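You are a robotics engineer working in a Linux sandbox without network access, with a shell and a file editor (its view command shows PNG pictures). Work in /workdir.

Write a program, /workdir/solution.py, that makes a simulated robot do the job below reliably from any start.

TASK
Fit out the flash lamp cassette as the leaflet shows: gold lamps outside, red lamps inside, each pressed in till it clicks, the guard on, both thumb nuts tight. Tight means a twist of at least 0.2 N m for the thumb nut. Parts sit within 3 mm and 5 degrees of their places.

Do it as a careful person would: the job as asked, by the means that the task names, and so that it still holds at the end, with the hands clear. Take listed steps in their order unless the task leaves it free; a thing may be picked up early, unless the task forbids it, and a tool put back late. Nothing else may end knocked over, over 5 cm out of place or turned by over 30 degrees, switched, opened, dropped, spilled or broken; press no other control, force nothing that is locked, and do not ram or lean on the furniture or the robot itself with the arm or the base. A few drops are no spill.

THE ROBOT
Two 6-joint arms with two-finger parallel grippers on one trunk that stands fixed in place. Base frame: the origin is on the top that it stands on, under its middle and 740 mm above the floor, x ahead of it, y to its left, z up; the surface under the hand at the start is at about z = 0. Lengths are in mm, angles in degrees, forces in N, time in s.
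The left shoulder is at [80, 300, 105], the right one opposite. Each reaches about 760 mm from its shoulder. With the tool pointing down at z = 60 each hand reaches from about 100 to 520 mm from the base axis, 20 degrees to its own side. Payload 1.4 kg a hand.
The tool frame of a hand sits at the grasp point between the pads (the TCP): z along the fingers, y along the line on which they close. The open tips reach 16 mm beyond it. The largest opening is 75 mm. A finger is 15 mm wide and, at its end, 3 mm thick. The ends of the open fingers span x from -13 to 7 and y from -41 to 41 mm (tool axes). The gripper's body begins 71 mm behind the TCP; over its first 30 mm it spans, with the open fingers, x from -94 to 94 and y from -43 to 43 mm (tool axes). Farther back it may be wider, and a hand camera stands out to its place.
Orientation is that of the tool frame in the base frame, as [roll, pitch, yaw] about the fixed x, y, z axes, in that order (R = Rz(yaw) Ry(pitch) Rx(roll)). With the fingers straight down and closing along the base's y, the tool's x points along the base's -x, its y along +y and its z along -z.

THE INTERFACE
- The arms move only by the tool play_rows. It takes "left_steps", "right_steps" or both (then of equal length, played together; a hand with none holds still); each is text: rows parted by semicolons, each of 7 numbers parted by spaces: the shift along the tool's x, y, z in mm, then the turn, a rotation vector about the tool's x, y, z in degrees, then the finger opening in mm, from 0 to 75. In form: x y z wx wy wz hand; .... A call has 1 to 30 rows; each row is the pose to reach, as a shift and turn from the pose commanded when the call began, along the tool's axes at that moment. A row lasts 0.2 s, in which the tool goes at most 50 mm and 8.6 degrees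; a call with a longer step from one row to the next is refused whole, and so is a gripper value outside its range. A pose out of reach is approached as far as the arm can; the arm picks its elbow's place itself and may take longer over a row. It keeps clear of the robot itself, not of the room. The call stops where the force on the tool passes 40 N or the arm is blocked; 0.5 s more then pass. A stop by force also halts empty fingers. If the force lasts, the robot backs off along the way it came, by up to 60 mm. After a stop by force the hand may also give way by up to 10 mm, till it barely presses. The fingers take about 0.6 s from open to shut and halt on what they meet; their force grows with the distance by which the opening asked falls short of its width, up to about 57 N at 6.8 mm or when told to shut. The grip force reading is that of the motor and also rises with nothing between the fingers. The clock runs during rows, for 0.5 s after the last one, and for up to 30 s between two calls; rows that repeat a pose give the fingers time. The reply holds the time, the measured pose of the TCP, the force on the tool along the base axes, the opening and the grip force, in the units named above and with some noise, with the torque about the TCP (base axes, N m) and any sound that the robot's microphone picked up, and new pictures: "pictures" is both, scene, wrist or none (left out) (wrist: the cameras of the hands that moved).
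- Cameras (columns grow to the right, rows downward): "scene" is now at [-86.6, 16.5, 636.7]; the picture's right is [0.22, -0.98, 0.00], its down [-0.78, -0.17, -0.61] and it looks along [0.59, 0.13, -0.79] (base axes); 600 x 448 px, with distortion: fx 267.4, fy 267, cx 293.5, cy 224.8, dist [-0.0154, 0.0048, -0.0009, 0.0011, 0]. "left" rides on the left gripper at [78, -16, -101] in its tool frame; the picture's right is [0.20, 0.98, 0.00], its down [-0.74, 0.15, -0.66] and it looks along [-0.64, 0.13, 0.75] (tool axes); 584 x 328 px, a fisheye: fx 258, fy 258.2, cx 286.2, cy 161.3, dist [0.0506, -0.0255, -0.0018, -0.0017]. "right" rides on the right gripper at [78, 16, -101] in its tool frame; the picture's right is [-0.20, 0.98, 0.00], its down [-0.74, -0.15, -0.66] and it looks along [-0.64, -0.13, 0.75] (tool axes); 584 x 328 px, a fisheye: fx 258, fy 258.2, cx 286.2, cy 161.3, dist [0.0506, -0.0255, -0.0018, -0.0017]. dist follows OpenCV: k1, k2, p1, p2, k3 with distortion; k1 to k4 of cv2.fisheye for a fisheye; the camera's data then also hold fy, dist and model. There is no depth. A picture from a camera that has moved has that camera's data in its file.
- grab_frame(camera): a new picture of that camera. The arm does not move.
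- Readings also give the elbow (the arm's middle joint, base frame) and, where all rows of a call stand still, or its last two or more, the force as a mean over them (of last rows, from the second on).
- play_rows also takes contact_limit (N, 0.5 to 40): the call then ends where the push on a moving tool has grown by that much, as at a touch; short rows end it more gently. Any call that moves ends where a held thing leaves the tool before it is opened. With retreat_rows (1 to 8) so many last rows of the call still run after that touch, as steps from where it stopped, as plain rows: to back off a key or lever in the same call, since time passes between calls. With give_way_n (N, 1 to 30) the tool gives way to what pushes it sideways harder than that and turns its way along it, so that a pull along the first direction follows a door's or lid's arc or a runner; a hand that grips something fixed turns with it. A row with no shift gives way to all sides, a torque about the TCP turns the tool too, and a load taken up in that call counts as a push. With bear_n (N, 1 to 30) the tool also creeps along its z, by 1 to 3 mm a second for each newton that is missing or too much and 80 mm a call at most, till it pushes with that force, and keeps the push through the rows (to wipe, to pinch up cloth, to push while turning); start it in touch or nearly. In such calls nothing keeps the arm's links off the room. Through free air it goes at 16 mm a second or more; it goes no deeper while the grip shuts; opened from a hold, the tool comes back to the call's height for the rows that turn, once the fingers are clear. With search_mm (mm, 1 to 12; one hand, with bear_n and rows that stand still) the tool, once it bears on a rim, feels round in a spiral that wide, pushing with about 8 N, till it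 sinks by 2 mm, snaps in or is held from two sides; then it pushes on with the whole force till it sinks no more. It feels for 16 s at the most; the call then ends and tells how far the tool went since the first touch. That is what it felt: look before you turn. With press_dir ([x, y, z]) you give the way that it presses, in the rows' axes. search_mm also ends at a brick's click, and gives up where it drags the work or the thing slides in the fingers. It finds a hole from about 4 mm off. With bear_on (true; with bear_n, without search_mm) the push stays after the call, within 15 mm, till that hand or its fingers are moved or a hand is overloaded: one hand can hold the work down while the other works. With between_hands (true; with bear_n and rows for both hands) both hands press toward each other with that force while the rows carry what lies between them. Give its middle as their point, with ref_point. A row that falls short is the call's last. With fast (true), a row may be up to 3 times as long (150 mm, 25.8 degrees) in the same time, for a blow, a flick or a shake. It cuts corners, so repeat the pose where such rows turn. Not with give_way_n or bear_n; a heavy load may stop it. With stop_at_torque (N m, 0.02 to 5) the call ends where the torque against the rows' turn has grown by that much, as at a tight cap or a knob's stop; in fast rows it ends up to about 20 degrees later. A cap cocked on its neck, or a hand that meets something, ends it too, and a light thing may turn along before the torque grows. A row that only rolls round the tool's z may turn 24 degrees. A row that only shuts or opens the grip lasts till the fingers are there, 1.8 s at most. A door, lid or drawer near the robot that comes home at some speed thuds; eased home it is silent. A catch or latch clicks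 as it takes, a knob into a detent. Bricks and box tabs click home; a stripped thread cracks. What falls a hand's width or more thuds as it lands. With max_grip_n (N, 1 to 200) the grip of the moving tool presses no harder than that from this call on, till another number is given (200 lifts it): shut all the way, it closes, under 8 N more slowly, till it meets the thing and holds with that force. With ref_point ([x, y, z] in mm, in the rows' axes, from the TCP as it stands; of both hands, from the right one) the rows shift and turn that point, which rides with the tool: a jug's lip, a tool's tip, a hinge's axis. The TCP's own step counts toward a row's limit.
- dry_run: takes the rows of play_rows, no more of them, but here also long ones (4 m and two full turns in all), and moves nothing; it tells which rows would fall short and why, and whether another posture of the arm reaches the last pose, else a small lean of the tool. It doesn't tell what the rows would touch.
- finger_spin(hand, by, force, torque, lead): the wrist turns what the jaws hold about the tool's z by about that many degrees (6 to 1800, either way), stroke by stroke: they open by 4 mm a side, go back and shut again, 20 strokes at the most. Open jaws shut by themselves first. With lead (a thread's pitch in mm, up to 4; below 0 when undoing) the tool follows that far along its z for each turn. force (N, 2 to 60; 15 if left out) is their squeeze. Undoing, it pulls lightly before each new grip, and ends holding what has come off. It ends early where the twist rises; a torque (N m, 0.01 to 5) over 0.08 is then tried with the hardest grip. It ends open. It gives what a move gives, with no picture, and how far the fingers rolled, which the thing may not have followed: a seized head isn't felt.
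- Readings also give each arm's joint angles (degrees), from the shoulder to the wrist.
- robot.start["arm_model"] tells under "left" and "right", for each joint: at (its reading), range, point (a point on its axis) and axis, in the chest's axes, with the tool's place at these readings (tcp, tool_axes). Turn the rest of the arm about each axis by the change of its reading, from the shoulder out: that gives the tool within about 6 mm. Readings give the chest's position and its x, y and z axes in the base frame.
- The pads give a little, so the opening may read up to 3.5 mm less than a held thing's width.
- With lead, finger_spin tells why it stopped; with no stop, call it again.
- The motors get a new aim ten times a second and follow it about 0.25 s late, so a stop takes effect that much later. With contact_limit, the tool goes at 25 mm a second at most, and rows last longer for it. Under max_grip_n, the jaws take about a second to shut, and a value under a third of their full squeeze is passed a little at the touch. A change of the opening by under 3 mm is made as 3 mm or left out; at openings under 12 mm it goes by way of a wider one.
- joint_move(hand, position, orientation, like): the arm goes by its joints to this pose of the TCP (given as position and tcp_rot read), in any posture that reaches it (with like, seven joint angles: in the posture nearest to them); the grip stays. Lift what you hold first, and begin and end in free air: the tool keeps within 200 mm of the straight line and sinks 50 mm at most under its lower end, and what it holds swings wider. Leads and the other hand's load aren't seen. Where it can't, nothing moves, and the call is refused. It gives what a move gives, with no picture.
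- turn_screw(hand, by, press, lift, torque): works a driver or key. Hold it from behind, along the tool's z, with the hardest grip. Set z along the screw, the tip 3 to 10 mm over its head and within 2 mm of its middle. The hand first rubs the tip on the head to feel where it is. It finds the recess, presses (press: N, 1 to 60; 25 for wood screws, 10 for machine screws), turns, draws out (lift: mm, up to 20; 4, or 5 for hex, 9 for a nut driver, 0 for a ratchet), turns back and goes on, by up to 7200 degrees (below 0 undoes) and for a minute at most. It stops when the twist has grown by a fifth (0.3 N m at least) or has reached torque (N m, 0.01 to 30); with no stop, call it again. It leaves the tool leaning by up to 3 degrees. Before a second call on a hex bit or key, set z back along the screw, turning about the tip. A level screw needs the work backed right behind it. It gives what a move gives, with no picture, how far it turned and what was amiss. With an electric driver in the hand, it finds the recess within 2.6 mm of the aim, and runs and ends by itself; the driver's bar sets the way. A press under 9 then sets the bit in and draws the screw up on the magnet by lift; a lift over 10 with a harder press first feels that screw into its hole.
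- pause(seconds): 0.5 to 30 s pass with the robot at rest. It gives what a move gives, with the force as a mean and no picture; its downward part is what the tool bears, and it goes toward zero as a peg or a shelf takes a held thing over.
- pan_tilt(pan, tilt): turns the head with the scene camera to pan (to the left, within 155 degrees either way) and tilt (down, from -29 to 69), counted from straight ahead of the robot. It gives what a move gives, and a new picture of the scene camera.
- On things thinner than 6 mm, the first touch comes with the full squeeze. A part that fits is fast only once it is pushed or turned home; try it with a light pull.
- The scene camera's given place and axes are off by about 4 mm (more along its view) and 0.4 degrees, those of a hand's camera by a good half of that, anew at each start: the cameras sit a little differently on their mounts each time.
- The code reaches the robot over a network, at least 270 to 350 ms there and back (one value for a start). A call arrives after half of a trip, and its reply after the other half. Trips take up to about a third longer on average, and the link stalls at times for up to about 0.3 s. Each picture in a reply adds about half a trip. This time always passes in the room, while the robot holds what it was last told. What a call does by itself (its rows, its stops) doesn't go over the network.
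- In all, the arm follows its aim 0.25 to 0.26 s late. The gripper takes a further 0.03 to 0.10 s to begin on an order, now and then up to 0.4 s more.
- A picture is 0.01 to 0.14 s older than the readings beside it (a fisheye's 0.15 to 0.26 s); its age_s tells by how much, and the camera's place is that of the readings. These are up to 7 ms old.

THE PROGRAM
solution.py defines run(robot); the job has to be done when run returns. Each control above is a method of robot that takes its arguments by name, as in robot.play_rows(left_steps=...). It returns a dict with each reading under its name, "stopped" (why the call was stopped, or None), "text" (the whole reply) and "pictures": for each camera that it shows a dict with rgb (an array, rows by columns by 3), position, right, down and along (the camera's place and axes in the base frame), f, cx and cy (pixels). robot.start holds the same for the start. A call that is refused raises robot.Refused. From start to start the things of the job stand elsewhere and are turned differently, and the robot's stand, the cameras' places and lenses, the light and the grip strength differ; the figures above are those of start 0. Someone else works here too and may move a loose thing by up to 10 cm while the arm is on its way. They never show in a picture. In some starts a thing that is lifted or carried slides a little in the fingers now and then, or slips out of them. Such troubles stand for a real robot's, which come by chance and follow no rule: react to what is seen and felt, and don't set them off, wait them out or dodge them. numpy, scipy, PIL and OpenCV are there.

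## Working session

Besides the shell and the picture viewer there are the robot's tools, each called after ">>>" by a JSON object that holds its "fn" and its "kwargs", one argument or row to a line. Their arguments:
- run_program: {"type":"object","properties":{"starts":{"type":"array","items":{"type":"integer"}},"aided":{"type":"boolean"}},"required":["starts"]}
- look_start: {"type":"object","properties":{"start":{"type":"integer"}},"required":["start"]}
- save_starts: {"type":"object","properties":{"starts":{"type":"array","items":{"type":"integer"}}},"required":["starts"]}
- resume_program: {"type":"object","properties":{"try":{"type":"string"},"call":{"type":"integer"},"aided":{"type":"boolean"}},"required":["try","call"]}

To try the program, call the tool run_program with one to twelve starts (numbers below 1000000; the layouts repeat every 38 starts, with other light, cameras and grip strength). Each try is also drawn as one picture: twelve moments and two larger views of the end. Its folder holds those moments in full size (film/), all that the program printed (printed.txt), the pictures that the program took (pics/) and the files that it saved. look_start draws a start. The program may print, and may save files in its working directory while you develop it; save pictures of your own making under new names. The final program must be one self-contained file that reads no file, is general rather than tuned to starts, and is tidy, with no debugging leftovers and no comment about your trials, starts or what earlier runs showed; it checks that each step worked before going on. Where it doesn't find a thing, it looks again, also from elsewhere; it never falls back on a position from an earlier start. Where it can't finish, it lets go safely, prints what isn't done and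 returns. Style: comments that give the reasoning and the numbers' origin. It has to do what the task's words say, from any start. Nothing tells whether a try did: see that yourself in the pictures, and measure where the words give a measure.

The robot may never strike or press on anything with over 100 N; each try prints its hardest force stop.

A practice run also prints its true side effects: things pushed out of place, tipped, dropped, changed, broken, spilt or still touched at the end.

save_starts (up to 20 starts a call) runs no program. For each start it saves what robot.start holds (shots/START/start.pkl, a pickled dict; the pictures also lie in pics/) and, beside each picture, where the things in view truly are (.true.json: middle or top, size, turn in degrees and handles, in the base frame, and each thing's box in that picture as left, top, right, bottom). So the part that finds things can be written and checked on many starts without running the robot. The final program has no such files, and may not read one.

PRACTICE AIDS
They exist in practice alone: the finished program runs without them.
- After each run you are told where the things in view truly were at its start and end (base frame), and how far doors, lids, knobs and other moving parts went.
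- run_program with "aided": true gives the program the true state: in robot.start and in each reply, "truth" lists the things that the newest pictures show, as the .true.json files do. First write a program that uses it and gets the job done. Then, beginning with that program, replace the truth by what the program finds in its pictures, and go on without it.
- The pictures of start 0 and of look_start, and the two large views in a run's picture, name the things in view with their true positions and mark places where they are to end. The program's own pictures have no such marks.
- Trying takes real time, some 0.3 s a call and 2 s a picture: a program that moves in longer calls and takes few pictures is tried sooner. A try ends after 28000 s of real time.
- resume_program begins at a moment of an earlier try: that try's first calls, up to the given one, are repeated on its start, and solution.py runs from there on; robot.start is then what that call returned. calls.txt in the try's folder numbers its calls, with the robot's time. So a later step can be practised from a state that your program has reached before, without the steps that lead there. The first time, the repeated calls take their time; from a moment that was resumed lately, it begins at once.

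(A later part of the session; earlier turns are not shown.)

```bash
cd /workdir && cat src/k_job.py
```

```text
# ---------------------------------------------------------------- the job

class Job:
    CARRY = 85      # height of a carried part: just over the cassette, so that it cannot fall far
    SINK = 4        # a command this far beyond a touch pushes with 1 to 2 N (the arm gives 2.5 mm per N)

    def __init__(self, robot):
        self.robot, self.estimate = robot, Filter()
        self.mishaps = Trouble, robot.Refused, ValueError       # the last is a sum that has no answer
        self.arms = [Arm(robot, side, self.estimate) for side in ("left", "right")]
        self.bench = Bench(self.estimate, self.arms)
        self.planner, self.cassette = Planner(self.bench, self.arms), self.bench.cassette
        self.parts = [SORTS[kind](self.estimate, kind, self.bench, place) for kind, place in STEPS]

    # ---- moving

    def travel(self, arm, tool, **options):
        arm.swing(self.planner.route(arm, arm.angles_for(tool)), **options)

    def cruise(self, arm, outward=55):
        """Draw an arm in and turn it outward: out of the other's way and the scene camera's view."""
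        goal = arm.cruise + arm.linkage.senses * [outward * np.sign(arm.linkage.foot[1]), 0, 0, 0, 0, 0]
        if np.abs(goal - arm.angles).max() > 5:
            arm.swing(self.planner.route(arm, goal))

    def make_way(self, worker=None):
        for arm in self.arms:
            if arm is not worker:
                self.cruise(arm)

    def rise(self, arm):
        """Draw back out of touch, then go up to where the arm can travel. A part comes out of the
        cassette only straight up."""
        draw = raised if arm.load and self.bench.on_cassette(arm.load.at()) else backed
        steps = np.linspace(0, Planner.HOVER, 6)
        arm.slide(draw(arm.at(), steps[arm.room(draw(arm.at(), steps)) > 0].max(initial=0)))
        lowest = carry(arm.at(), self.planner.carried(arm))[:, 2].min()
        arm.slide(self.planner.near(arm, raised(arm.at(), max(self.CARRY - 10 - lowest, 0))), 1.0)

    # ---- looking

    def scenery(self):
        return [self.cassette] + [part for part in self.parts if part.holder]

    def look_at(self, arm, tool, back):
        """Take a picture of where the TCP would be at a pose, and tell whether the arm could."""
        lookout = self.planner.lookout(arm, tool, back)
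        if lookout is not None:
            self.make_way(arm)
            self.travel(arm, lookout, opening=75, look=True, may_stop=True)
        return lookout is not None

    def see(self, arm, things, least=0.5):
        """Fit things near their estimated poses in the hand's picture, and give those of which
        the `least` share of the outline fitted. Only they are learned from."""
        view, good = arm.picture(), things
        while good:
            fit = fit_outlines(self.estimate, view, good, things + self.scenery())
            if min(fit.shares.values()) >= least:
                self.estimate.x, self.estimate.cov = fit.x, fit.cov
                break
            good = [thing for thing in good if fit.shares[thing] >= least]
        keep(self, arm, view, things, 'see')  # DEV
        return good

    def search_view(self, arm, piece):
        """The hand's picture, rid of what might be mistaken for a piece or merge with it."""
        view = arm.picture()
        for thing in self.scenery() if piece is not self.cassette else ():
            frame = inverse(view.camera(self.estimate.x)) @ thing.at()
            if not piece.askew:
                view.erase(thing.shape, frame)
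            elif thing.kind == piece.kind:
                view.hide(thing.shape, frame)
        return view

    def best_shape(self, view, piece, hint):
        """The shape in which a piece fits a picture best, and that fit. Upright is tried first,
        and it takes a close fit and a clear lead to overrule that."""
        best = None
        for shape in piece.shapes:
            piece.shape = shape
            fit = fit_outlines(self.estimate, view, [piece], self.scenery(), hint)
            if best is None or (fit.shares[piece] > 0.8 and fit.votes[piece] > best[1].votes[piece] + 2):
                best = shape, fit
        log('find', piece.kind, '%.2f' % best[1].shares[piece], 'shape', piece.shapes.index(best[0]), best[1].votes[piece])  # DEV
        return best

    def find(self, arm, piece, guesses=0, least=0.6):
        """Search the hand's picture for a piece within 12 cm of its last place, and fit it.
        While the arm's errors are unknown, search under several guesses of them."""
        view, last, hints = self.search_view(arm, piece), piece.at(), []
        low, high = last[:2, 3] - 120, last[:2, 3] + 120
        anywhere = piece is self.cassette or piece.askew
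        heights, count = ((8, 25, 42), 4) if piece.askew else ([0], 2)
        for camera, height in itertools.product(map(view.camera, self.estimate.guesses(guesses)), heights):
            for score, frame in search(view, camera, piece.pattern, piece.level + height, low, high, count):
                if score > piece.least_score and (anywhere or not self.bench.on_cassette(frame)):
                    hints.append((score, inverse(camera) @ piece.alike(frame)))
        hints.sort(key=lambda hint: -hint[0])
        log('hints', piece.pattern, ' '.join('%.2f' % h[0] for h in hints[:4]))  # DEV
        best = None
        for _, hint in hints[:4 * count]:
            shape, fit = self.best_shape(view, piece, hint)
            worth = fit.shares[piece] - apart(piece.at(fit.x), last) / 400      # of like parts, the nearest
            if fit.shares[piece] >= least and (best is None or worth > best[0]):
                best = worth, shape, fit.x, fit.cov
        if best:
            _, piece.shape, self.estimate.x, self.estimate.cov = best
            mark(view, piece, self.scenery())  # DEV
        keep(self, arm, view, [piece], 'find')  # DEV
        return bool(best)

    def find_part(self, arm, part, fallen):
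        """Find a part on the table. A fallen one may also lie on the cassette or lean on it."""
        def found(askew, least):
            part.expect(last, askew)
            part.doubt(MOVED)
            return self.find(arm, part, least=least)

        last = part.at()
        if fallen:
            self.see(arm, self.cassette.marks())    # tells where in the picture the fitted parts are
            if found(True, 0.7) and self.bench.at_cassette(part):
                log('  askew', carry(part.at(), part.pins).ravel())  # DEV
                return True
        return found(False, 0.6)

    def take_stock(self, picture):
        """Note from a picture of the scene camera what is where."""
        axes = np.array([picture["right"], picture["down"], picture["along"]]).T
        camera = pose(picture["position"], Rotation.from_matrix(axes).as_matrix())
        view = View(picture, lambda state: camera, None)
        self.bench.chart(view, camera)
        score, frame = search(view, camera, self.cassette.pattern, 0, (120, -400), (600, 450))[0]
        log('stock: cassette %.2f' % score, frame[:2, 3], 'leaflet %.2f' % self.bench.leaflet_score, self.bench.leaflet[:2, 3])  # DEV
        if self.cassette.frame is None:
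            self.cassette.put(frame, SEEN_FROM_AFAR)
        elif score > 0.7 and length(gap(self.cassette.at(), self.cassette.alike(frame)) / SEEN_FROM_AFAR.clip(3)) > 3:
            self.cassette.put(self.cassette.alike(frame), SEEN_FROM_AFAR)
        kinds = [part.kind for part in self.parts if not part.done]
        self.bench.take_in([sighting for kind in sorted(set(kinds))
                            for sighting in self.bench.sight(view, camera, kind, kinds.count(kind) + 1)])
        log('  ', ' '.join('%s %.2f %d,%d' % (kind, score, *frame[:2, 3]) for kind, score, frame in sorted(self.bench.loose, key=lambda s: s.kind)))  # DEV

    def surveys(self):
        """Take stock again and again: ahead, then to either side with that side's arm turned away."""
        pan, tilt = self.robot.start["head pan, tilt"]
        self.bench.seen[:] = False
        for aside in (0, 35, -35):
            for arm in self.arms:
                self.cruise(arm, 105 if aside * arm.linkage.foot[1] > 0 else 55)
            self.take_stock(self.robot.pan_tilt(pan=pan + aside, tilt=tilt)["pictures"]["scene"])
            yield

    def looks(self, part):
        """Sightings of such a part, from one look after another, ever more thorough."""
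        kind = part.kind
        for _ in self.surveys():
            yield [sighting for sighting in self.bench.loose if sighting.kind == kind]
        # Only a hand's camera can see behind the cassette and the arms' columns.
        for spot in self.bench.unseen_spots():
            arm = min(self.arms, key=lambda arm: length(spot - arm.linkage.foot))
            if self.look_at(arm, hand_pose(spot, heading(spot - arm.linkage.foot), 10), 140):
                part.expect(pose(spot))
                view = self.search_view(arm, part)
                log('spot', spot)  # DEV
                keep(self, arm, view, [], 'sweep')  # DEV
                yield self.bench.sight(view, view.camera(self.estimate.x), kind, 2, spot[:2] - 200, spot[:2] + 200)

    def calibrate(self, arm):
        """Learn an arm's errors from three unlike views of the cassette that bear each other out.
        Tell whether it got them."""
        self.make_way(arm)
        before, fitted = (self.estimate.x.copy(), self.estimate.cov.copy()), 0
        for aside, pitch, height, back in 2 * ((0, 10, 200, 140), (-50, 5, 150, 120), (50, 5, 130, 110),
                                               (20, 15, 230, 180), (-20, 0, 170, 110)):
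            middle = self.cassette.at()[:3, 3]
            yaw = heading(middle - arm.linkage.foot) + aside
            tool = hand_pose(middle + turn(Z * yaw) @ (-back, 0, height), yaw, pitch)
            self.travel(arm, self.planner.near(arm, tool), settle=True, look=True, may_stop=True)
            # A true fit of the bare cassette takes in some 0.9 of its outline, one that is
            # half a slot off 0.65 at the most.
            if fitted and self.see(arm, [self.cassette], least=0.66):
                fitted += 1
            else:
                self.estimate.x, self.estimate.cov = (part.copy() for part in before)
                note_op('restore', before)  # DEV
                fitted = int(self.find(arm, self.cassette, guesses=15, least=0.7))
            if fitted == 3:
                return True
        self.estimate.x, self.estimate.cov = before
        return False

    def prepare(self):
        self.take_stock(self.robot.start["pictures"]["scene"])
        for arm in self.arms:
            self.see(arm, arm.fingers)      # tells how the camera sits on its mount
        for arm in self.arms:
            if not (self.calibrate(arm) or any(self.calibrate(arm) for _ in self.surveys())):
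                raise Trouble(f"the {arm.side} hand's camera does not make out the cassette")
            log('offsets', self.estimate.x[arm.offsets], 'stand', self.estimate.x[arm.stand], 'mount', self.estimate.x[arm.mount])  # DEV

    # ---- picking up and laying down

    def fetch(self, part):
        """Find a part of this one's kind and pick it up. Gives the plan for it."""
        def effort(sighting):
            part.expect(sighting.frame)
            return min(self.planner.plan(part, relay=False).cost, 4) - 4 * sighting.score

        if part.kind in self.bench.left:
            frame, fallen = self.bench.left[part.kind]
            part.expect(frame)
            if plan := self.pick(part, fallen):
                del self.bench.left[part.kind]
                return plan
        tried = []
        for sightings in self.looks(part):
            for sighting in sorted(sightings, key=effort):
                if all(apart(sighting.frame, frame) > 20 for frame in tried):
                    tried.append(sighting.frame)
                    part.expect(sighting.frame)
                    if plan := self.pick(part):
                        return plan
        raise Trouble(f"no {part.name} was found within reach")

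    def pick(self, part, fallen=False):
        """Look at a sighted part from close by and grip it. Gives None if it is not to be had."""
        plan = self.planner.plan(part)
        for _ in range(5):
            if plan is NO_PLAN:
                break
            arm, back = plan.arm, 130 if fallen else 90
            if not (self.look_at(arm, plan.source @ plan.grip, back) and self.find_part(arm, part, fallen)):
                break
            arm.stay(opening=part.opening)      # the controller judges poses by the fingers as they are
            plan = self.planner.allowed_plan(part, arm)
            logplan(part, plan)  # DEV
            if plan.arm is arm:
                if self.grip(part, plan):
                    return plan
                self.planner.shun(plan)
                self.rise(arm)
        return None

    def grip(self, part, plan):
        """Close in on a part that has just been found, and tell whether it is in the jaws."""
        arm = plan.arm
        part.put(plan.source, (SEEN_FROM_AFAR + part.askew * ASKEW).clip(0, 3))
        if plan.home:
            part.place = inverse(self.cassette.at()) @ plan.target
        self.travel(arm, backed(plan.source @ plan.grip, Planner.HOVER), opening=part.opening, settle=True, look=True)
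        if not self.see(arm, [part]):
            return False
        depth = 10 if part.askew else self.SINK     # off the table, its height is known less well
        arm.slide(raised(part.at() @ plan.grip, -depth), speed=0.25, settle=True, free=False)
        arm.stay(opening=0, look=True)
        # A part that sits cocked in the jaws reads too wide. On the cassette, they may have caught something fixed.
        if not -2.5 < arm.width - part.width < 1.3 or (part.askew and self.held_fast(arm, part)):
            arm.stay(opening=part.opening)
            return False
        self.bench.loose = self.bench.others(part)
        if not part.askew:
            # One camera tells depth poorly. So the part is measured in the jaws while it still lies
            # on the table, on which the fingers rest too, unless they are found well above it.
            log('  tips at %.1f' % arm.tips_height())  # DEV
            if arm.tips_height() < 3.5:
                self.estimate.learn(arm.tips_height, 0.3)
            part.put(part.on_table(arm.at() @ inverse(plan.grip)), part.shove)
            self.see(arm, [part], least=0.4)
        part.put(inverse(arm.at()) @ part.at(), part.play, arm, pivot=plan.grip[:3, 3] * (1, 1, 0))
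        arm.load, arm.plan, part.overturned = part, plan, False
        return True

    @staticmethod
    def held_fast(arm, part):
        """Whether the part in the jaws withstands a light pull: 3 to 4 N, too little to tip the cassette."""
        if part.kind == "guard":
            return False    # nothing holds it till the nuts are on, but its weight would feel so
        touch, height = arm.read, arm.read[2, 3]
        arm.slide(raised(arm.at(), 10), settle=True, free=False)
        if arm.read[2, 3] - height > 4:
            return False
        arm.play([touch] * 3, free=False)
        return True

    def let_go(self, arm, part):
        arm.load = None
        arm.stay(opening=part.opening)
        self.rise(arm)

    def lay_down(self, part, arm, tool):
        """Lay a held part on the table, with the tool at this pose."""
        self.travel(arm, self.planner.near(arm, raised(tool, self.CARRY - part.level)))
        self.travel(arm, backed(tool, Planner.HOVER))
        arm.slide(raised(tool, -self.SINK), speed=0.25, free=False)
        part.leave()
        self.let_go(arm, part)

    # ---- fitting

    def watch(self, arm, part):
        """Measure a part at the fingers against the cassette. Either may have shifted since the last look."""
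        marks = self.cassette.marks()
        part.doubt(part.play)
        self.cassette.doubt([0.2, 0.2, 0, 0, 0, 0.05])
        good = self.see(arm, marks + [part], least=0.45)
        if not set(marks) & set(good):
            self.cassette.doubt(MOVED)
            if not self.find(arm, self.cassette):
                raise Trouble("the cassette is not where it was")
        if part not in good:
            part.doubt(part.slip)
            if not self.see(arm, [part], least=0.4):
                if not arm.load:
                    part.leave(fallen=True)
                raise Trouble(f"the {part.name} is not where it should be")

    def hold_over(self, part, arm, offset):
        """Move a held part to an offset from its seat, and give how far its pins then are from their aims."""
        arm.slide(pose(offset) @ part.seat() @ inverse(part.local()), settle=True, look=True)
        self.watch(arm, part)
        log('over', offset, part.off_seat().ravel(), 'in hand', gap(inverse(self.dev_grip), part.local()))  # DEV
        return carry(part.at(), part.pins) - carry(pose(offset) @ part.seat(), part.pins)

    def lead_in(self, part, arm):
        """Steer a held part over its seat and let it down into the clips or onto the studs."""
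        over = raised(part.seat(), self.CARRY - part.place[2, 3]) @ inverse(part.local())
        self.travel(arm, self.planner.near(arm, over), look=True)
        self.watch(arm, part)
        # What error is left lies along the line of sight, so further tries are aimed off along it.
        for nearer in (0, 2, -2, 4):
            aside = nearer * unit(arm.at()[:3, 0] * (1, 1, 0))
            self.hold_over(part, arm, aside + (part.rim + 12) * Z)
            for _ in range(4):
                if length(self.hold_over(part, arm, aside + (part.rim + 4) * Z)[:, :2]).max() < 0.8:
                    break
            for step in part.way_in:
                arm.slide(pose(aside) @ part.seat() @ step @ inverse(part.local()), speed=0.25, settle=True, free=False)
            touch = arm.command
            arm.push(touch, 0, 4, look=True)    # enough to bring both its ends down
            part.doubt(part.slip * (0, 0, 0, 0.3, 0.3, 0))      # this may tilt it in the jaws
            self.watch(arm, part)
            log('over', aside - 2 * Z, part.off_seat().ravel(), 'in hand', gap(inverse(self.dev_grip), part.local()))  # DEV
            height = part.off_seat()[:, 2].max()
            arm.push(touch, 4, 0)
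            if arm.clicks or height < part.entered:
                return
        raise Trouble(f"the {part.name} stays up on the rim of its place")

    def click_in(self, lamp, arm):
        """Press harder and harder until the clips are heard to take the lamp."""
        touch, force = arm.command, 0
        for harder in range(9, 37, 3):
            if arm.clicks:
                break
            if arm.push(touch, force, harder, may_stop=True)["stopped"]:
                force = 0       # a stop unwinds the arm
                break
            force = harder
        arm.push(touch, force, 0)       # or the hand would dive as the fingers open
        log('clicked', arm.clicks, 'at', force)  # DEV
        if not arm.clicks and not self.held_fast(arm, lamp):
            lamp.overturned = True      # the clips take it only the right way up
            raise Trouble(f"the {lamp.name} has not clicked in")

    def screw_down(self, nut, plan):
        """Turn a nut on its stud clockwise, stroke by stroke, until it is tight."""
        def tool(angle):
            return about(nut.seat()[:3, 3], -Z * angle) @ nut.seat() @ grip

        def arc(start, end):
            return [arm.aim(tool(angle)) for angle in np.linspace(start, end, int(abs(end - start) / 20) + 2)[1:]]

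        arm, loose_grip = plan.arm, raised(plan.grip, -1.5)     # the tips stay 4.5 mm over the guard
        grip = raised(inverse(nut.local()), -self.SINK) if arm.load else loose_grip     # a light push starts the thread
        frictions, twists, probes = [], [0], 0
        for _ in range(int(3600 / plan.sweep)):     # the thread has a little over six turns
            angle, tight = 0, False
            while angle < plan.sweep - 5 and not tight:
                if probes:
                    angle += 5
                    arm.play([arm.command] + [arm.aim(tool(angle))] * 3, opening=0, free=False)
                    twists.append(arm.twist() - np.median(frictions or 0.1))
                    log('probe', angle, 'twist %.2f' % twists[-1])  # DEV
                    tight = min(twists[-2:]) > 0.3      # 0.2 is asked for, and a reading is good to 0.05
                    probes = 5 if twists[-1] > 0.1 else probes - 1
                elif arm.arrive([arm.command] + arc(angle, plan.sweep), opening=0, free=False,
                                fast=True, stop_at_torque=0.15, may_stop=True)["stopped"]:
                    angle, probes = (heading(tool(0)[:3, 1]) - heading(arm.at()[:3, 1]) + 20) % 360 - 20, 5
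                else:
                    angle = plan.sweep
                    frictions.append(arm.twist())
                    log('friction %.2f' % frictions[-1])  # DEV
                if abs(arm.width - nut.width) > 2.5:
                    raise Trouble("the thumb nut is not between the fingers")
            arm.load, grip = None, loose_grip
            nut.put(nut.place, [0.3, 0.3, 4, 0, 0, 0], self.cassette)
            if tight:
                arm.stay(opening=nut.opening, look=True)
            else:
                arm.arrive([arm.command] + arc(angle, 0), opening=nut.opening, fast=True, settle=True, look=True)
            seen = nut in self.see(arm, self.cassette.marks() + [nut])
            log('nut at %.1f' % nut.local()[2, 3], seen)  # DEV
            if tight and seen and nut.local()[2, 3] > nut.down + 3:
                raise Trouble("the thumb nut binds before it is down on the guard")
            if tight:
                return
        raise Trouble("the thumb nut turns without getting tight")

    def go_back_to(self, nut, plan):
        """Bring the open fingers down round a nut that is on its stud already."""
        self.travel(plan.arm, raised(nut.seat() @ plan.grip, Planner.HOVER), opening=nut.opening, settle=True, look=True)
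        self.watch(plan.arm, nut)
        plan.arm.slide(nut.seat() @ plan.grip, settle=True)

    def seat(self, part, plan):
        arm, place = plan.arm, part.place
        self.dev_grip = plan.grip  # DEV
        arm.clicks = 0
        if arm.load:
            self.lead_in(part, arm)
        else:
            self.go_back_to(part, plan)
        if part.kind == "nut":
            self.screw_down(part, plan)
            place = raised(place, part.down - place[2, 3])
        elif part.kind == "guard":
            self.cassette.guard = part
        else:
            self.click_in(part, arm)
        part.put(place, [0.7, 0.7, 0.2, 0.1, 0.1, 0.3], self.cassette)
        part.done = True
        self.let_go(arm, part)

    def fit(self, part):
        """Fit one part, by way of the table if it lies amiss or no single grip will do.
        After a mishap, begin anew."""
        plan, patience = None, 20
        while patience > 0:
            patience -= 1
            try:
                self.back_out(part)
                if part.done:
                    return
                if part.holder is not self.cassette:
                    plan = None
                    plan = self.fetch(part)
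                    self.rise(plan.arm)
                if plan.home:
                    return self.seat(part, plan)
                self.lay_down(part, plan.arm, plan.target @ plan.grip)
            except self.mishaps as trouble:
                print(f"Trying again: {trouble}.")
                log('TROUBLE', trouble)  # DEV
                if plan:
                    self.planner.shun(plan)
                else:
                    self.planner.shunned.clear()
                    patience -= 4       # the whole table may have been searched in vain
        raise Trouble(f"the {part.name} could not be fitted")

    def back_out(self, part):
        """Get the hands clear. If one of them still holds the part, it lays it on the table."""
        for arm in self.arms:
            if arm.load and not self.held_fast(arm, part):
                self.rise(arm)
                self.lay_down(part, arm, self.planner.set_down(arm))
            elif arm.load or arm.tips_height() < self.CARRY - 20:
                self.let_go(arm, part)


def run(robot):
    robot = Rec(robot)  # DEV
    job = Job(robot)
    part = job.parts[0]
    try:
        job.prepare()
        for part in job.parts:
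            job.fit(part)
            log('DONE', part.name)  # DEV
        print("The cassette is fitted out.")
    except job.mishaps as trouble:
        print(f"Stopped: {trouble}. Not fitted: {', '.join(part.name for part in job.parts if not part.done)}.")
        log('STOPPED', trouble)  # DEV
    try:
        job.back_out(part)
        job.make_way()
    except job.mishaps as trouble:
        print(f"The hands could not be drawn back: {trouble}.")
```

```bash
cd /workdir && cat src/a_geometry.py src/b_shapes.py src/c_vision.py
```

```text
"""Fit out the flash lamp cassette: red lamps, gold lamps, guard, thumb nuts.

The arms' readings are some degrees off, while the parts have about a millimetre
of play. So every picture is matched, edge by edge, with 3-D models of the parts,
and one Kalman filter learns from these matches both where the parts are and how
each arm errs. A part is steered home with it and its seat in the same picture.

Units: mm, degrees, N. A pose is a 4 x 4 matrix. A "read" pose is one as the
motors tell it; all others are true poses in the base frame.
"""
import itertools
import re
from collections import namedtuple

import cv2
import numpy as np
from scipy.ndimage import map_coordinates
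from scipy.spatial import ConvexHull
from scipy.spatial.transform import Rotation


class Trouble(Exception):
    """A step did not work; the text says what was seen or felt."""


# ---------------------------------------------------------------- geometry
# These helpers take single values as well as stacks of them.

X, Y, Z = np.eye(3)


def turn(vector):
    """Rotation matrix of a rotation vector in degrees."""
    vector = np.asarray(vector, float)
    flat = Rotation.from_rotvec(vector.reshape(-1, 3), degrees=True).as_matrix()
    return flat.reshape(vector.shape + (3,))


def pose(place=(0, 0, 0), rotation=np.eye(3)):
    place, rotation = np.asarray(place, float), np.asarray(rotation, float)
    out = np.zeros(np.broadcast_shapes(place.shape[:-1], rotation.shape[:-2]) + (4, 4))
    out[..., :3, :3], out[..., :3, 3], out[..., 3, 3] = rotation, place, 1
    return out


def flat_pose(x, y, z, yaw):
    return pose([x, y, z], turn(Z * yaw))


def inverse(frame):
    return np.linalg.inv(frame)


def carry(frame, points):
    """Points (n x 3) given in a frame, seen from outside that frame."""
    return points @ np.swapaxes(frame[..., :3, :3], -1, -2) + frame[..., None, :3, 3]


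def nudge(six):
    """Pose from a shift and a rotation vector."""
    six = np.asarray(six, float)
    return pose(six[..., :3], turn(six[..., 3:]))


def gap(start, end):
    """Shift and rotation vector that lead from one pose to another, in the first one's axes."""
    step = inverse(start) @ end
    vector = Rotation.from_matrix(step[..., :3, :3].reshape(-1, 3, 3)).as_rotvec(degrees=True)
    return np.concatenate([step[..., :3, 3], vector.reshape(step.shape[:-2] + (3,))], -1)


def apart(one, other):
    """The level distance between two poses."""
    return length((one - other)[..., :2, 3])


def about(point, vector):
    """The motion that turns the world by a rotation vector about a point."""
    return pose(point, turn(vector)) @ pose(-np.asarray(point, float))


def raised(frame, height):
    return pose(np.multiply.outer(height, Z)) @ frame


def backed(tool, distance):
    """A tool pose drawn back along the fingers."""
    return tool @ pose(np.multiply.outer(distance, -Z))


def hand_pose(place, yaw, pitch=0.0, roll=0.0):
    """Fingers down and the camera looking toward `yaw`; then the tips swung that way by
    `pitch` and to the left by `roll`."""
    swing = turn(np.multiply.outer(yaw, Z)) @ turn(np.multiply.outer(roll, X)) @ turn(np.multiply.outer(pitch, -Y))
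    return pose(place, swing @ np.diag([-1.0, 1, -1]))


def heading(vector):
    return np.degrees(np.arctan2(vector[..., 1], vector[..., 0]))


def length(vector):
    return np.linalg.norm(vector, axis=-1)


def unit(vector):
    return vector / (length(vector)[..., None] + 1e-9)


def ramp(value, zero, one):
    return np.clip((value - zero) / (one - zero), 0, 1)


def grid(*axes):
    return np.array(list(itertools.product(*axes)), float)


# ---------------------------------------------------------------- the parts' shapes
# Sizes were measured from the hand cameras' pictures. In every part's own frame
# x runs along the lamps and z is up; z = 0 is its underside, for a lamp its middle.

SLOT_PITCH = 38.0
SEAT_Z = 24.0           # middle of a lamp that has clicked in
BAR_TOP = 40.0          # the blue end bars, on which the guard lies
STUD_X, STUD_TOP = 125.0, 54.0
LAMP_HALF, CAP_X, CAP_HALF_WIDTH, CAP_HALF_HEIGHT = 108.0, 88.0, 8.0, 9.0
TUBE_RADIUS, TUBE_RISE = 5.5, 2.0      # the tube's axis lies this far above the caps' middle
STRIP_TOP, HANDLE_HALF, HANDLE_TOP = 4.0, 7.0, 20.0
NUT_RADIUS, NUT_TOP, NUT_MIDDLE, COLLAR_TOP = 13.4, 18.0, 12.5, 7.0
TIP = 16.5              # the shut fingers reach this far beyond the TCP
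ENDS = (-1, 1)


def box(xs, ys, zs, round_off=0.0):
    """Corners of a box, or points on one with rounded edges."""
    if not round_off:
        return grid(xs, ys, zs)
    core = grid(*[(min(span) + round_off, max(span) - round_off) for span in (xs, ys, zs)])
    ball = grid(*[(-1, 0, 1)] * 3)
    return (core[:, None] + round_off * unit(ball)).reshape(-1, 3)


def drum(radius, zs, x=0.0, sides=20):
    angles = np.linspace(0, 2 * np.pi, sides, endpoint=False)
    return np.array([(x + radius * np.cos(a), radius * np.sin(a), z) for a in angles for z in zs])


class Shape:
    """Convex pieces as (colour class, points). The outlines of the sharp ones are sought in
    the pictures; the rough ones only hide other pieces or lie behind them."""

    def __init__(self, sharp, rough=()):
        self.colours = np.array([colour for colour, _ in (*sharp, *rough)])
        self.pieces = [points for _, points in (*sharp, *rough)]
        planes, edges = [], []
        for number, points in enumerate(self.pieces):
            hull = ConvexHull(points)
            planes.append(np.unique(hull.equations.round(5), axis=0))
            for face, neighbours in enumerate(hull.neighbors if number < len(sharp) else ()):
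                for other in neighbours[neighbours > face]:
                    normals = hull.equations[[face, other], :3]
                    if normals[0] @ normals[1] < 0.9999:
                        ends = np.intersect1d(hull.simplices[face], hull.simplices[other])
                        edges.append([*points[ends], *normals, [number] * 3])
        self.first_plane = np.cumsum([0] + [len(p) for p in planes[:-1]])
        self.planes = np.concatenate(planes)
        self.edges = np.array(edges).reshape(-1, 5, 3)

    def outline(self, eye, spacing):
        """Points on the pieces' outlines as seen from the eye, `spacing` radians apart,
        with the outward direction and the piece's number at each."""
        start, end, one, two, piece = self.edges.transpose(1, 0, 2)
        on_rim = ((eye - start) * one).sum(1) * ((eye - start) * two).sum(1) < 0
        sight = (start + end) / 2 - eye
        seen_length = on_rim * length(np.cross(end - start, sight)) / length(sight) ** 2
        marks = np.cumsum(seen_length)
        steps = np.arange(spacing / 2, marks[-1], spacing)
        edge = np.searchsorted(marks, steps)
        along = (start - end)[edge]
        points = end[edge] + along * ((marks[edge] - steps) / seen_length[edge])[:, None]
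        outward = unit(np.cross(along, points - eye))
        outward *= np.sign((outward * (one + two)[edge]).sum(1))[:, None]
        return points, outward, piece[edge, 0].astype(int)

    def hit(self, eye, points):
        """What the rays from the eye through the points meet first: how far on
        (1 is at the point, inf is nothing) and its colour class."""
        slope = (points - eye).astype(np.float32) @ self.planes[:, :3].T.astype(np.float32)
        slope[np.abs(slope) < 1e-6] = 1e-6
        cross = -(self.planes @ np.append(eye, 1)).astype(np.float32) / slope
        enter = np.maximum.reduceat(np.where(slope < 0, cross, 0), self.first_plane, axis=1)
        leave = np.minimum.reduceat(np.where(slope > 0, cross, np.inf), self.first_plane, axis=1)
        depth = np.where(leave > enter, enter, np.inf)
        return depth.min(1), self.colours[depth.argmin(1)]


def cassette_shape():
    section = [(8.7, 15.0), (10.9, 15.0), (8.7, 22.0), (9.5, 24.8), (11.7, 28.3)]    # a flared brass leaf
    sharp, rough = [], [box((-135, 135), (-103, 103), (0, 9))]
    for end in ENDS:
        bar = box((115.4 * end, 134.6 * end), (-103.8, 103.8), (0, BAR_TOP - 0.2), 2.3)
        bar[bar[:, 2] < 9.2, 2] = 9.2       # below this lies the grey base
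        sharp.append(("bar", bar))
        rough.append(drum(3, (BAR_TOP, STUD_TOP), STUD_X * end, 8))
        rough.append(box((-115, 115), (102 * end, 104 * end), (0, 30)))
        for y in SLOT_PITCH * np.arange(-2, 3):
            rough.append(box((86 * end, 114 * end), (y - 12, y + 12), (0, 15)))
            rough.append(box((109 * end, 114 * end), (y - 11, y + 11), (0, 26)))
            for side in ENDS:
                leaf = [(x * end, y + out * side, z) for x in (90.2, 106.2) for out, z in section]
                sharp.append(("gold", np.array(leaf)))
    return Shape(sharp, [("pale", points) for points in rough])


def tube_axis(rolled=0):
    return (CAP_HALF_WIDTH - CAP_HALF_HEIGHT) * Z - rolled * TUBE_RISE * Y if rolled else TUBE_RISE * Z


def lamp_shape(colour, rolled=0):
    """A lamp upright, or on its side with its underside toward y = `rolled` (1 or -1). It then
    lies a little lower and shows its caps' contacts, which sit 2 mm toward the underside."""
    wide, high = (CAP_HALF_HEIGHT, CAP_HALF_WIDTH) if rolled else (CAP_HALF_WIDTH, CAP_HALF_HEIGHT)
    middle = (high - CAP_HALF_HEIGHT) * Z

    def on_both_caps(colour, points):
        return [(colour, points * (end, 1, 1) + middle) for end in ENDS]

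    # Of a ceramic cap only the lit top stands out, up to the middle of its rounded edges.
    flat = wide - (0.2 if rolled else 0.8)
    top = np.concatenate([box((CAP_X, LAMP_HALF), (-flat, flat), [high]),
                          box((CAP_X + 2, LAMP_HALF - 2), (0.2 - wide, wide - 0.2), [high - 0.9])])
    tube = drum(TUBE_RADIUS, (-CAP_X, CAP_X), sides=16)[:, ::-1] + tube_axis(rolled)
    sharp = [(colour, tube), *on_both_caps("cream", top)]
    if rolled:
        sharp += on_both_caps("contact", box((93, 103), (-2 * rolled, 6 * rolled), (high, high + 0.1)))
    return Shape(sharp, on_both_caps("pale", box((CAP_X, LAMP_HALF), (-wide, wide), (-high, high - 1))))


def guard_shape():
    sharp = [("dark", box((-HANDLE_HALF, HANDLE_HALF), (-98, 98), (STRIP_TOP, HANDLE_TOP), 2.3))]
    rough = [("pale", box((-115, 115), (y - 1, y + 1), (1, 3))) for y in SLOT_PITCH * np.arange(-2.5, 3)]
    for end in ENDS:
        # Only a strip's top looks pale: its polished sides mirror the table.
        sharp.append(("pale", box((115 * end, 135.2 * end), (-98, 98), (STRIP_TOP - 0.1, STRIP_TOP))))
        rough.append(("table", box((115.2 * end, 134.8 * end), (-97.8, 97.8), (0, STRIP_TOP - 0.2))))
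        sharp.append(("hole", drum(3.9, (STRIP_TOP, STRIP_TOP + 0.1), STUD_X * end, 12)))
        rough.append(("pale", box((60 * end - 1, 60 * end + 1), (-96, 96), (3, 5))))
    return Shape(sharp, rough)


def nut_shape(toppled=None):
    """A nut upright, or in a `toppled` pose, which its collar and its bore then give away."""
    chamfer = 1.5
    head = np.concatenate([drum(NUT_RADIUS, (COLLAR_TOP + chamfer, NUT_TOP - chamfer), sides=36),
                           drum(NUT_RADIUS - chamfer, (COLLAR_TOP, NUT_TOP), sides=36)])
    collar, bore = drum(7, (0, COLLAR_TOP), sides=16), drum(3, (NUT_TOP, NUT_TOP + 0.1), sides=12)
    if toppled is None:
        return Shape([("dark", head)], [("gold", collar)])
    return Shape([("dark", carry(toppled, head)), ("gold", carry(toppled, collar)), ("bore", carry(toppled, bore))])


def finger_tips(opening):
    """The corners of the fingers' ends, which are 15 mm wide and 3 mm thick, in the tool's axes."""
    return grid((-7.5, 7.5), (-opening / 2 - 3, opening / 2 + 3), [TIP])


def finger_backs(opening):
    """Corners on the fingers' outer sides, 25 and 55 mm from their ends."""
    return np.concatenate([grid((back, 6), (-opening / 2 - thick, opening / 2 + thick), [TIP - far])
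                           for far, back, thick in ((25, -26, 8), (55, -54, 22))])


def finger_shape(side):
    """One finger, in the tool's axes, with its inner face at y = 0. Its tip is exact, to
    find the camera's place by; the rest, and the gripper's body, only mask the picture."""
    def slab(*levels):
        return np.concatenate([grid((back, front), (inner * side, outer * side), [z])
                               for z, back, front, inner, outer in levels])
    return Shape([("dark", slab((15.5, -4.5, 6, 0, 2.75), (-8.5, -25.75, 5.5, 0, 7.5)))],
                 [("dark", slab((-8.5, -26, 6, 0, 8), (-30, -46, 6, 1.4, 17))),
                  ("dark", slab((-30, -46, 6, 1.4, 17), (-50, -62, 7, 2.8, 29), (-75, -94, 7, 4.5, 30))),
                  ("dark", slab((-69, -94, 8, -60, 30), (-110, -94, 8, -60, 30)))])


SHAPES = {"cassette": cassette_shape(), "red": lamp_shape("red"), "gold": lamp_shape("gold"),
          "guard": guard_shape(), "nut": nut_shape()}
FINGERS = {side: finger_shape(side) for side in ENDS}


# ---------------------------------------------------------------- pictures

TABLE_RGB = np.array([80.0, 100.0, 89.0])   # the green top in a camera without a cast


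class View:
    """One picture: its lens, its colour classes and, as a function of the filter's
    state, the camera's pose. `masks` are (shape, pose in the camera's axes) of the hand."""

    def __init__(self, picture, camera, state, masks=(), table=TABLE_RGB):
        self.camera = camera
        self.rgb = picture["rgb"].astype(np.float32)
        self.focal = np.array([picture["f"], picture["fy"]])
        self.middle = np.array([picture["cx"], picture["cy"]])
        self.dist, self.fisheye = picture["dist"], picture["model"] == "fisheye"
        self.usable = self._usable_pixels()
        for shape, frame in masks:
            self.hide(shape, frame)
        self.table = self._table_colour(camera(state), table)
        self.classes = self._classes(cv2.GaussianBlur(self.rgb, (0, 0), 0.6) * TABLE_RGB / self.table)

    def pixels(self, points):
        """Picture positions of points given in the camera's axes (OpenCV's two lens models)."""
        side, depth, k = points[..., :2], points[..., 2], self.dist
        if self.fisheye:
            angle = np.arctan2(length(side), depth)
            a2 = np.minimum(angle, 1.4) ** 2
            spot = unit(side) * (angle * (1 + a2 * (k[0] + a2 * (k[1] + a2 * (k[2] + a2 * k[3])))))[..., None]
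        else:
            spot = np.clip(side / np.maximum(depth, 1)[..., None], -2, 2)
            r2 = (spot ** 2).sum(-1, keepdims=True)
            skew = np.array([k[3], k[2]])
            spot = spot * (1 + r2 * (k[0] + r2 * (k[1] + r2 * k[4])) + 2 * (spot @ skew)[..., None]) + r2 * skew
        return spot * self.focal + self.middle

    @staticmethod
    def sample(image, pixels):
        return map_coordinates(image, [pixels[..., 1], pixels[..., 0]], order=1)

    def _usable_pixels(self):
        """All but the rim and the fisheye's black corners."""
        rows, columns = np.indices(self.rgb.shape[:2])
        usable = np.zeros(rows.shape, np.float32)
        usable[3:-3, 3:-3] = 1
        if self.fisheye:
            usable[np.hypot(columns - self.middle[0], rows - self.middle[1]) > 280] = 0
        return usable

    def _covered(self, shape, frame):
        """The pixels that a shape covers at this pose in the camera's axes."""
        covered = np.zeros(self.usable.shape, np.uint8)
        for points in shape.pieces:
            # Straight edges bend in a fisheye, so their middles are projected too.
            middles = ((points[:, None] + points) / 2).reshape(-1, 3)
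            outline = cv2.convexHull(self.pixels(carry(frame, middles)).round().astype(np.int32))
            cv2.fillConvexPoly(covered, outline, 1)
        return covered > 0

    def hide(self, shape, frame):
        """Make no use of a shape's pixels."""
        self.usable[self._covered(shape, frame)] = 0

    def erase(self, shape, frame):
        """Paint a shape over with bare table, so that a part beside it stands out as it does elsewhere."""
        covered = self._covered(shape, frame)
        for colour, image in self.classes.items():
            image[covered] = colour == "table"

    def _table_colour(self, camera, otherwise):
        """Cast and exposure differ, so the greenish pixels that fall on the table set the white."""
        spots = self.pixels(carry(inverse(camera), grid(range(100, 620, 12), range(-450, 560, 12), [0])))
        spots = spots[self.sample(self.usable, spots) > 0.5].astype(int)
        colours = cv2.blur(self.rgb, (5, 5))[spots[:, 1], spots[:, 0]] + 1
        red, green, blue = np.log(colours).T
        excess = green - (red + blue) / 2       # 0.16 on the table under any cast, near 0 on grey
        on_table = (excess > 0.11) & (excess < 0.3) & (np.abs(red - blue) < 0.6) & (colours[:, 1] > 50)
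        return np.median(colours[on_table], axis=0) if on_table.sum() > 100 else otherwise

    @staticmethod
    def _classes(rgb):
        """How well each pixel fits each colour class, from 0 to 1. The limits lie between the
        parts' colours: log(G/R), log(G/B) is (0.2, 0.1) on the table, (-1.5, -0.1) on a red
        lamp, (-0.3, 1.2) on brass or a gold lamp, (0.6, -0.6) on a bar and about 0 on grey."""
        red, green, blue = np.moveaxis(np.log(rgb + 8), -1, 0)
        level = rgb.mean(-1) / TABLE_RGB.mean()
        out = {"blue": ramp(blue - red, 0.35, 0.8) * ramp(blue - green, 0.05, 0.3),
               "gold": ramp(green - blue, 0.2, 0.6) * ramp(red - green, 0.9, 0.6) * ramp(red - blue, 0.1, 0.4),
               "red": ramp(red - green, 0.1, 0.6) * ramp(green - blue, 0.6, 0.3)}
        plain = 1 - np.maximum.reduce(list(out.values()))
        out["table"] = plain * ramp(green - red, 0.07, 0.15) * ramp(level, 0.4, 0.55) * ramp(level, 1.8, 1.5)
        # Darkness goes on beyond 1, so that a black part still stands out from its shadow.
        out["dark"] = plain * np.maximum(2 * np.log(0.85 / (level + 0.01)), 0) * (1 - out["table"])
        out["pale"] = plain * ramp(level, 0.6, 0.9) * (1 - out["table"])
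        out["hole"] = 1 - out["pale"]
        # A cap's top is brighter than all round it but the reflector, and 0.11 yellower than that.
        out["cream"] = plain * np.maximum(6 * (np.minimum(red, green) - blue) + 1.5 * np.log(level + 0.01), 0)
        out["nut"] = np.maximum(out["dark"], out["gold"])       # a toppled one shows its brass collar
        # Edges need only a step in a class: a contact is greyer than its cap, a bore darker than its
        # nut, and a glossy bar is bluer than the table even where it mirrors the grey guard.
        out["bar"] = ramp(blue - green, -0.08, 0.3) * ramp(blue - red, -0.1, 0.2)
        out["contact"], out["bore"] = -2 * out["cream"], -2 * np.log(level + 0.01)
        return out

    def edges(self, spots, outward, colours, reach):
        """Seek where each spot's colour class ends, within its reach in pixels along its outward
        direction. Gives the distances and which of them were found."""
        most = np.ceil(reach.max(initial=1))
        steps = np.arange(-most - 1.5, most + 1.6, 0.5)
        lines = spots[:, None] + outward[:, None] * steps[:, None]
        profile = np.zeros(lines.shape[:2])
        for colour in set(colours):
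            profile[colours == colour] = self.sample(self.classes[colour], lines[colours == colour])
        away = np.abs(steps[3:-3]) / reach[:, None]
        drop = (profile[:, :-6] - profile[:, 6:]) * (away <= 1)
        best = (drop - 0.2 * away).argmax(1)
        distance = steps[3:-3][best]
        # To a fraction of a pixel, the edge is where the colour is half way between its sides.
        across = np.arange(-2, 2.1, 0.5)
        for _ in range(2):
            lines = spots[:, None] + outward[:, None] * (distance[:, None] + across)[..., None]
            rgb = np.stack([self.sample(self.rgb[..., c], lines) for c in range(3)], -1)
            rgb -= rgb[:, -1:]
            inner = np.clip((rgb * rgb[:, :1]).sum(2) / ((rgb[:, :1] ** 2).sum(2) + 1e-6), 0, 1)
            distance = distance + np.clip(0.25 * (inner[:, 1:] + inner[:, :-1]).sum(1) - 2, -1, 1)
        return distance, drop[np.arange(len(best)), best] > 0.4

    def plan_view(self, camera, xs, ys, z, colour):
        """A colour class laid on a level plane: 1 for it, -1 against it, 0 where unseen."""
        points = np.stack(np.broadcast_arrays(xs[:, None], ys[None], float(z)), -1)
        spots = self.pixels(carry(inverse(camera), points)).astype(np.float32)
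        evidence = ((2 * np.minimum(self.classes[colour], 1) - 1) * self.usable).astype(np.float32)
        return cv2.remap(evidence, spots[..., 0], spots[..., 1], cv2.INTER_LINEAR)


def mirrored(xs, ys):
    return np.unique(np.concatenate([grid(xs, ys) * signs for signs in grid(ENDS, ENDS)]), axis=0)


def circle(radius, count):
    return drum(radius, [0], sides=count)[:, :2]


def lamp_pattern(colour):
    return [(0.35, colour, 1, mirrored(range(6, 84, 12), [0])),
            (0.30, "pale", 5, mirrored((93, 98, 103), [0])),
            (0.20, "table", 0, mirrored(range(10, 80, 20), [14])),
            (0.15, "table", 0, mirrored([124], (0, 6)))]


# What a part looks like from above: (weight, colour class, height, spots). A weight below
# zero wants the class absent. The weights of a pattern add up to 1, a perfect score.
PATTERNS = {
    "red": lamp_pattern("red"),
    "gold": lamp_pattern("gold"),
    "cassette": [(0.30, "blue", 38, mirrored((119, 131), range(10, 80, 15))),
                 (0.20, "blue", 38, mirrored((119, 125, 131), (90, 99))),
                 (-0.15, "blue", 38, mirrored((119, 125, 131), (112, 120))),
                 (-0.15, "blue", 42, mirrored((108, 142), range(10, 100, 20))),
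                 (-0.20, "table", 20, mirrored(range(10, 80, 20), range(10, 100, 20)))],
    "guard": [(0.30, "dark", 15, mirrored([0], range(6, 95, 11))),
              (0.35, "pale", 1, mirrored((119, 131), range(10, 95, 14))),
              (0.20, "table", 1, mirrored((32, 85, 105), (0, 38, 76))),
              (0.15, "table", 1, np.concatenate([mirrored([143], range(10, 95, 28)), mirrored((0, 125), [112])]))],
    "guarded": [(0.25, "dark", 55, mirrored([0], range(6, 95, 11))),
                (0.25, "pale", 44, mirrored((119, 131), range(24, 95, 14))),
                (0.20, "red", 25, mirrored(range(40, 84, 12), (0, 38))),
                (0.15, "gold", 25, mirrored(range(40, 84, 12), [76])),
                (0.15, "table", 0, np.concatenate([mirrored([175], range(10, 95, 28)), mirrored((0, 100), [140])]))],
    "nut": [(0.5, "nut", 14, np.concatenate([circle(5, 4), circle(10, 8)])),
            (0.5, "table", 14, circle(24, 16))],
    # The leaflet's frame is at the middle of its foot, with y toward the robot.
    "leaflet": [(0.35, "table", 0, grid(range(-200, 201, 25), [14])),
                (0.20, "table", 0, grid((-230, 230), (0, -20))),
                (-0.25, "table", 12, grid(range(-200, 201, 25), [-6])),
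                (-0.20, "table", 40, grid((-195, 195), (-21, -30)))],
}
# A part that has fallen onto something has no table round it; that its main colour ends must do.
PATTERNS.update({"askew " + kind: [(-weight, PATTERNS[kind][0][1], *where) if colour == "table"
                                   else (weight, colour, *where) for weight, colour, *where in PATTERNS[kind]]
                 for kind in ("red", "gold", "guard", "nut")})


def search(view, camera, kind, level, low, high, count=1, step=3.0):
    """The best matches of a part's pattern between two corners, its frame at height `level`,
    as (score, pose), best first."""
    pattern = PATTERNS[kind]
    radius = max(length(spots).max() for *_, spots in pattern)
    rim = int(radius / step) + 1
    xs, ys = (np.arange(low[i] - rim * step, high[i] + rim * step, step) for i in (0, 1))
    layers = [view.plan_view(camera, xs, ys, level + z, colour) * (weight / len(spots))
              for weight, colour, z, spots in pattern]
    rows, columns = len(xs) - 2 * rim, len(ys) - 2 * rim
    best, best_yaw = np.full((rows, columns), -1, np.float32), np.zeros((rows, columns))
    for yaw in [0] if "nut" in kind else np.arange(0, 180, 2.0):
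        score = np.zeros_like(best)
        for layer, (*_, spots) in zip(layers, pattern):
            for i, j in (spots @ turn(Z * yaw)[:2, :2].T / step).round().astype(int) + rim:
                score += layer[i:i + rows, j:j + columns]
        best_yaw[score > best] = yaw
        best = np.maximum(best, score)
    found = []
    for _ in range(count):
        i, j = np.unravel_index(best.argmax(), best.shape)
        found.append((float(best[i, j]), flat_pose(xs[i + rim], ys[j + rim], level, best_yaw[i, j])))
        # Strike out the weaker matches of the same part: those centred on its outline.
        spots = grid(xs[rim:rim + rows], ys[rim:rim + columns], [level])
        near = np.abs(carry(inverse(found[-1][1]), spots)[:, :2]) < (max(radius, 24), 20)
        best[near.all(1).reshape(best.shape)] = -1
    return found
```

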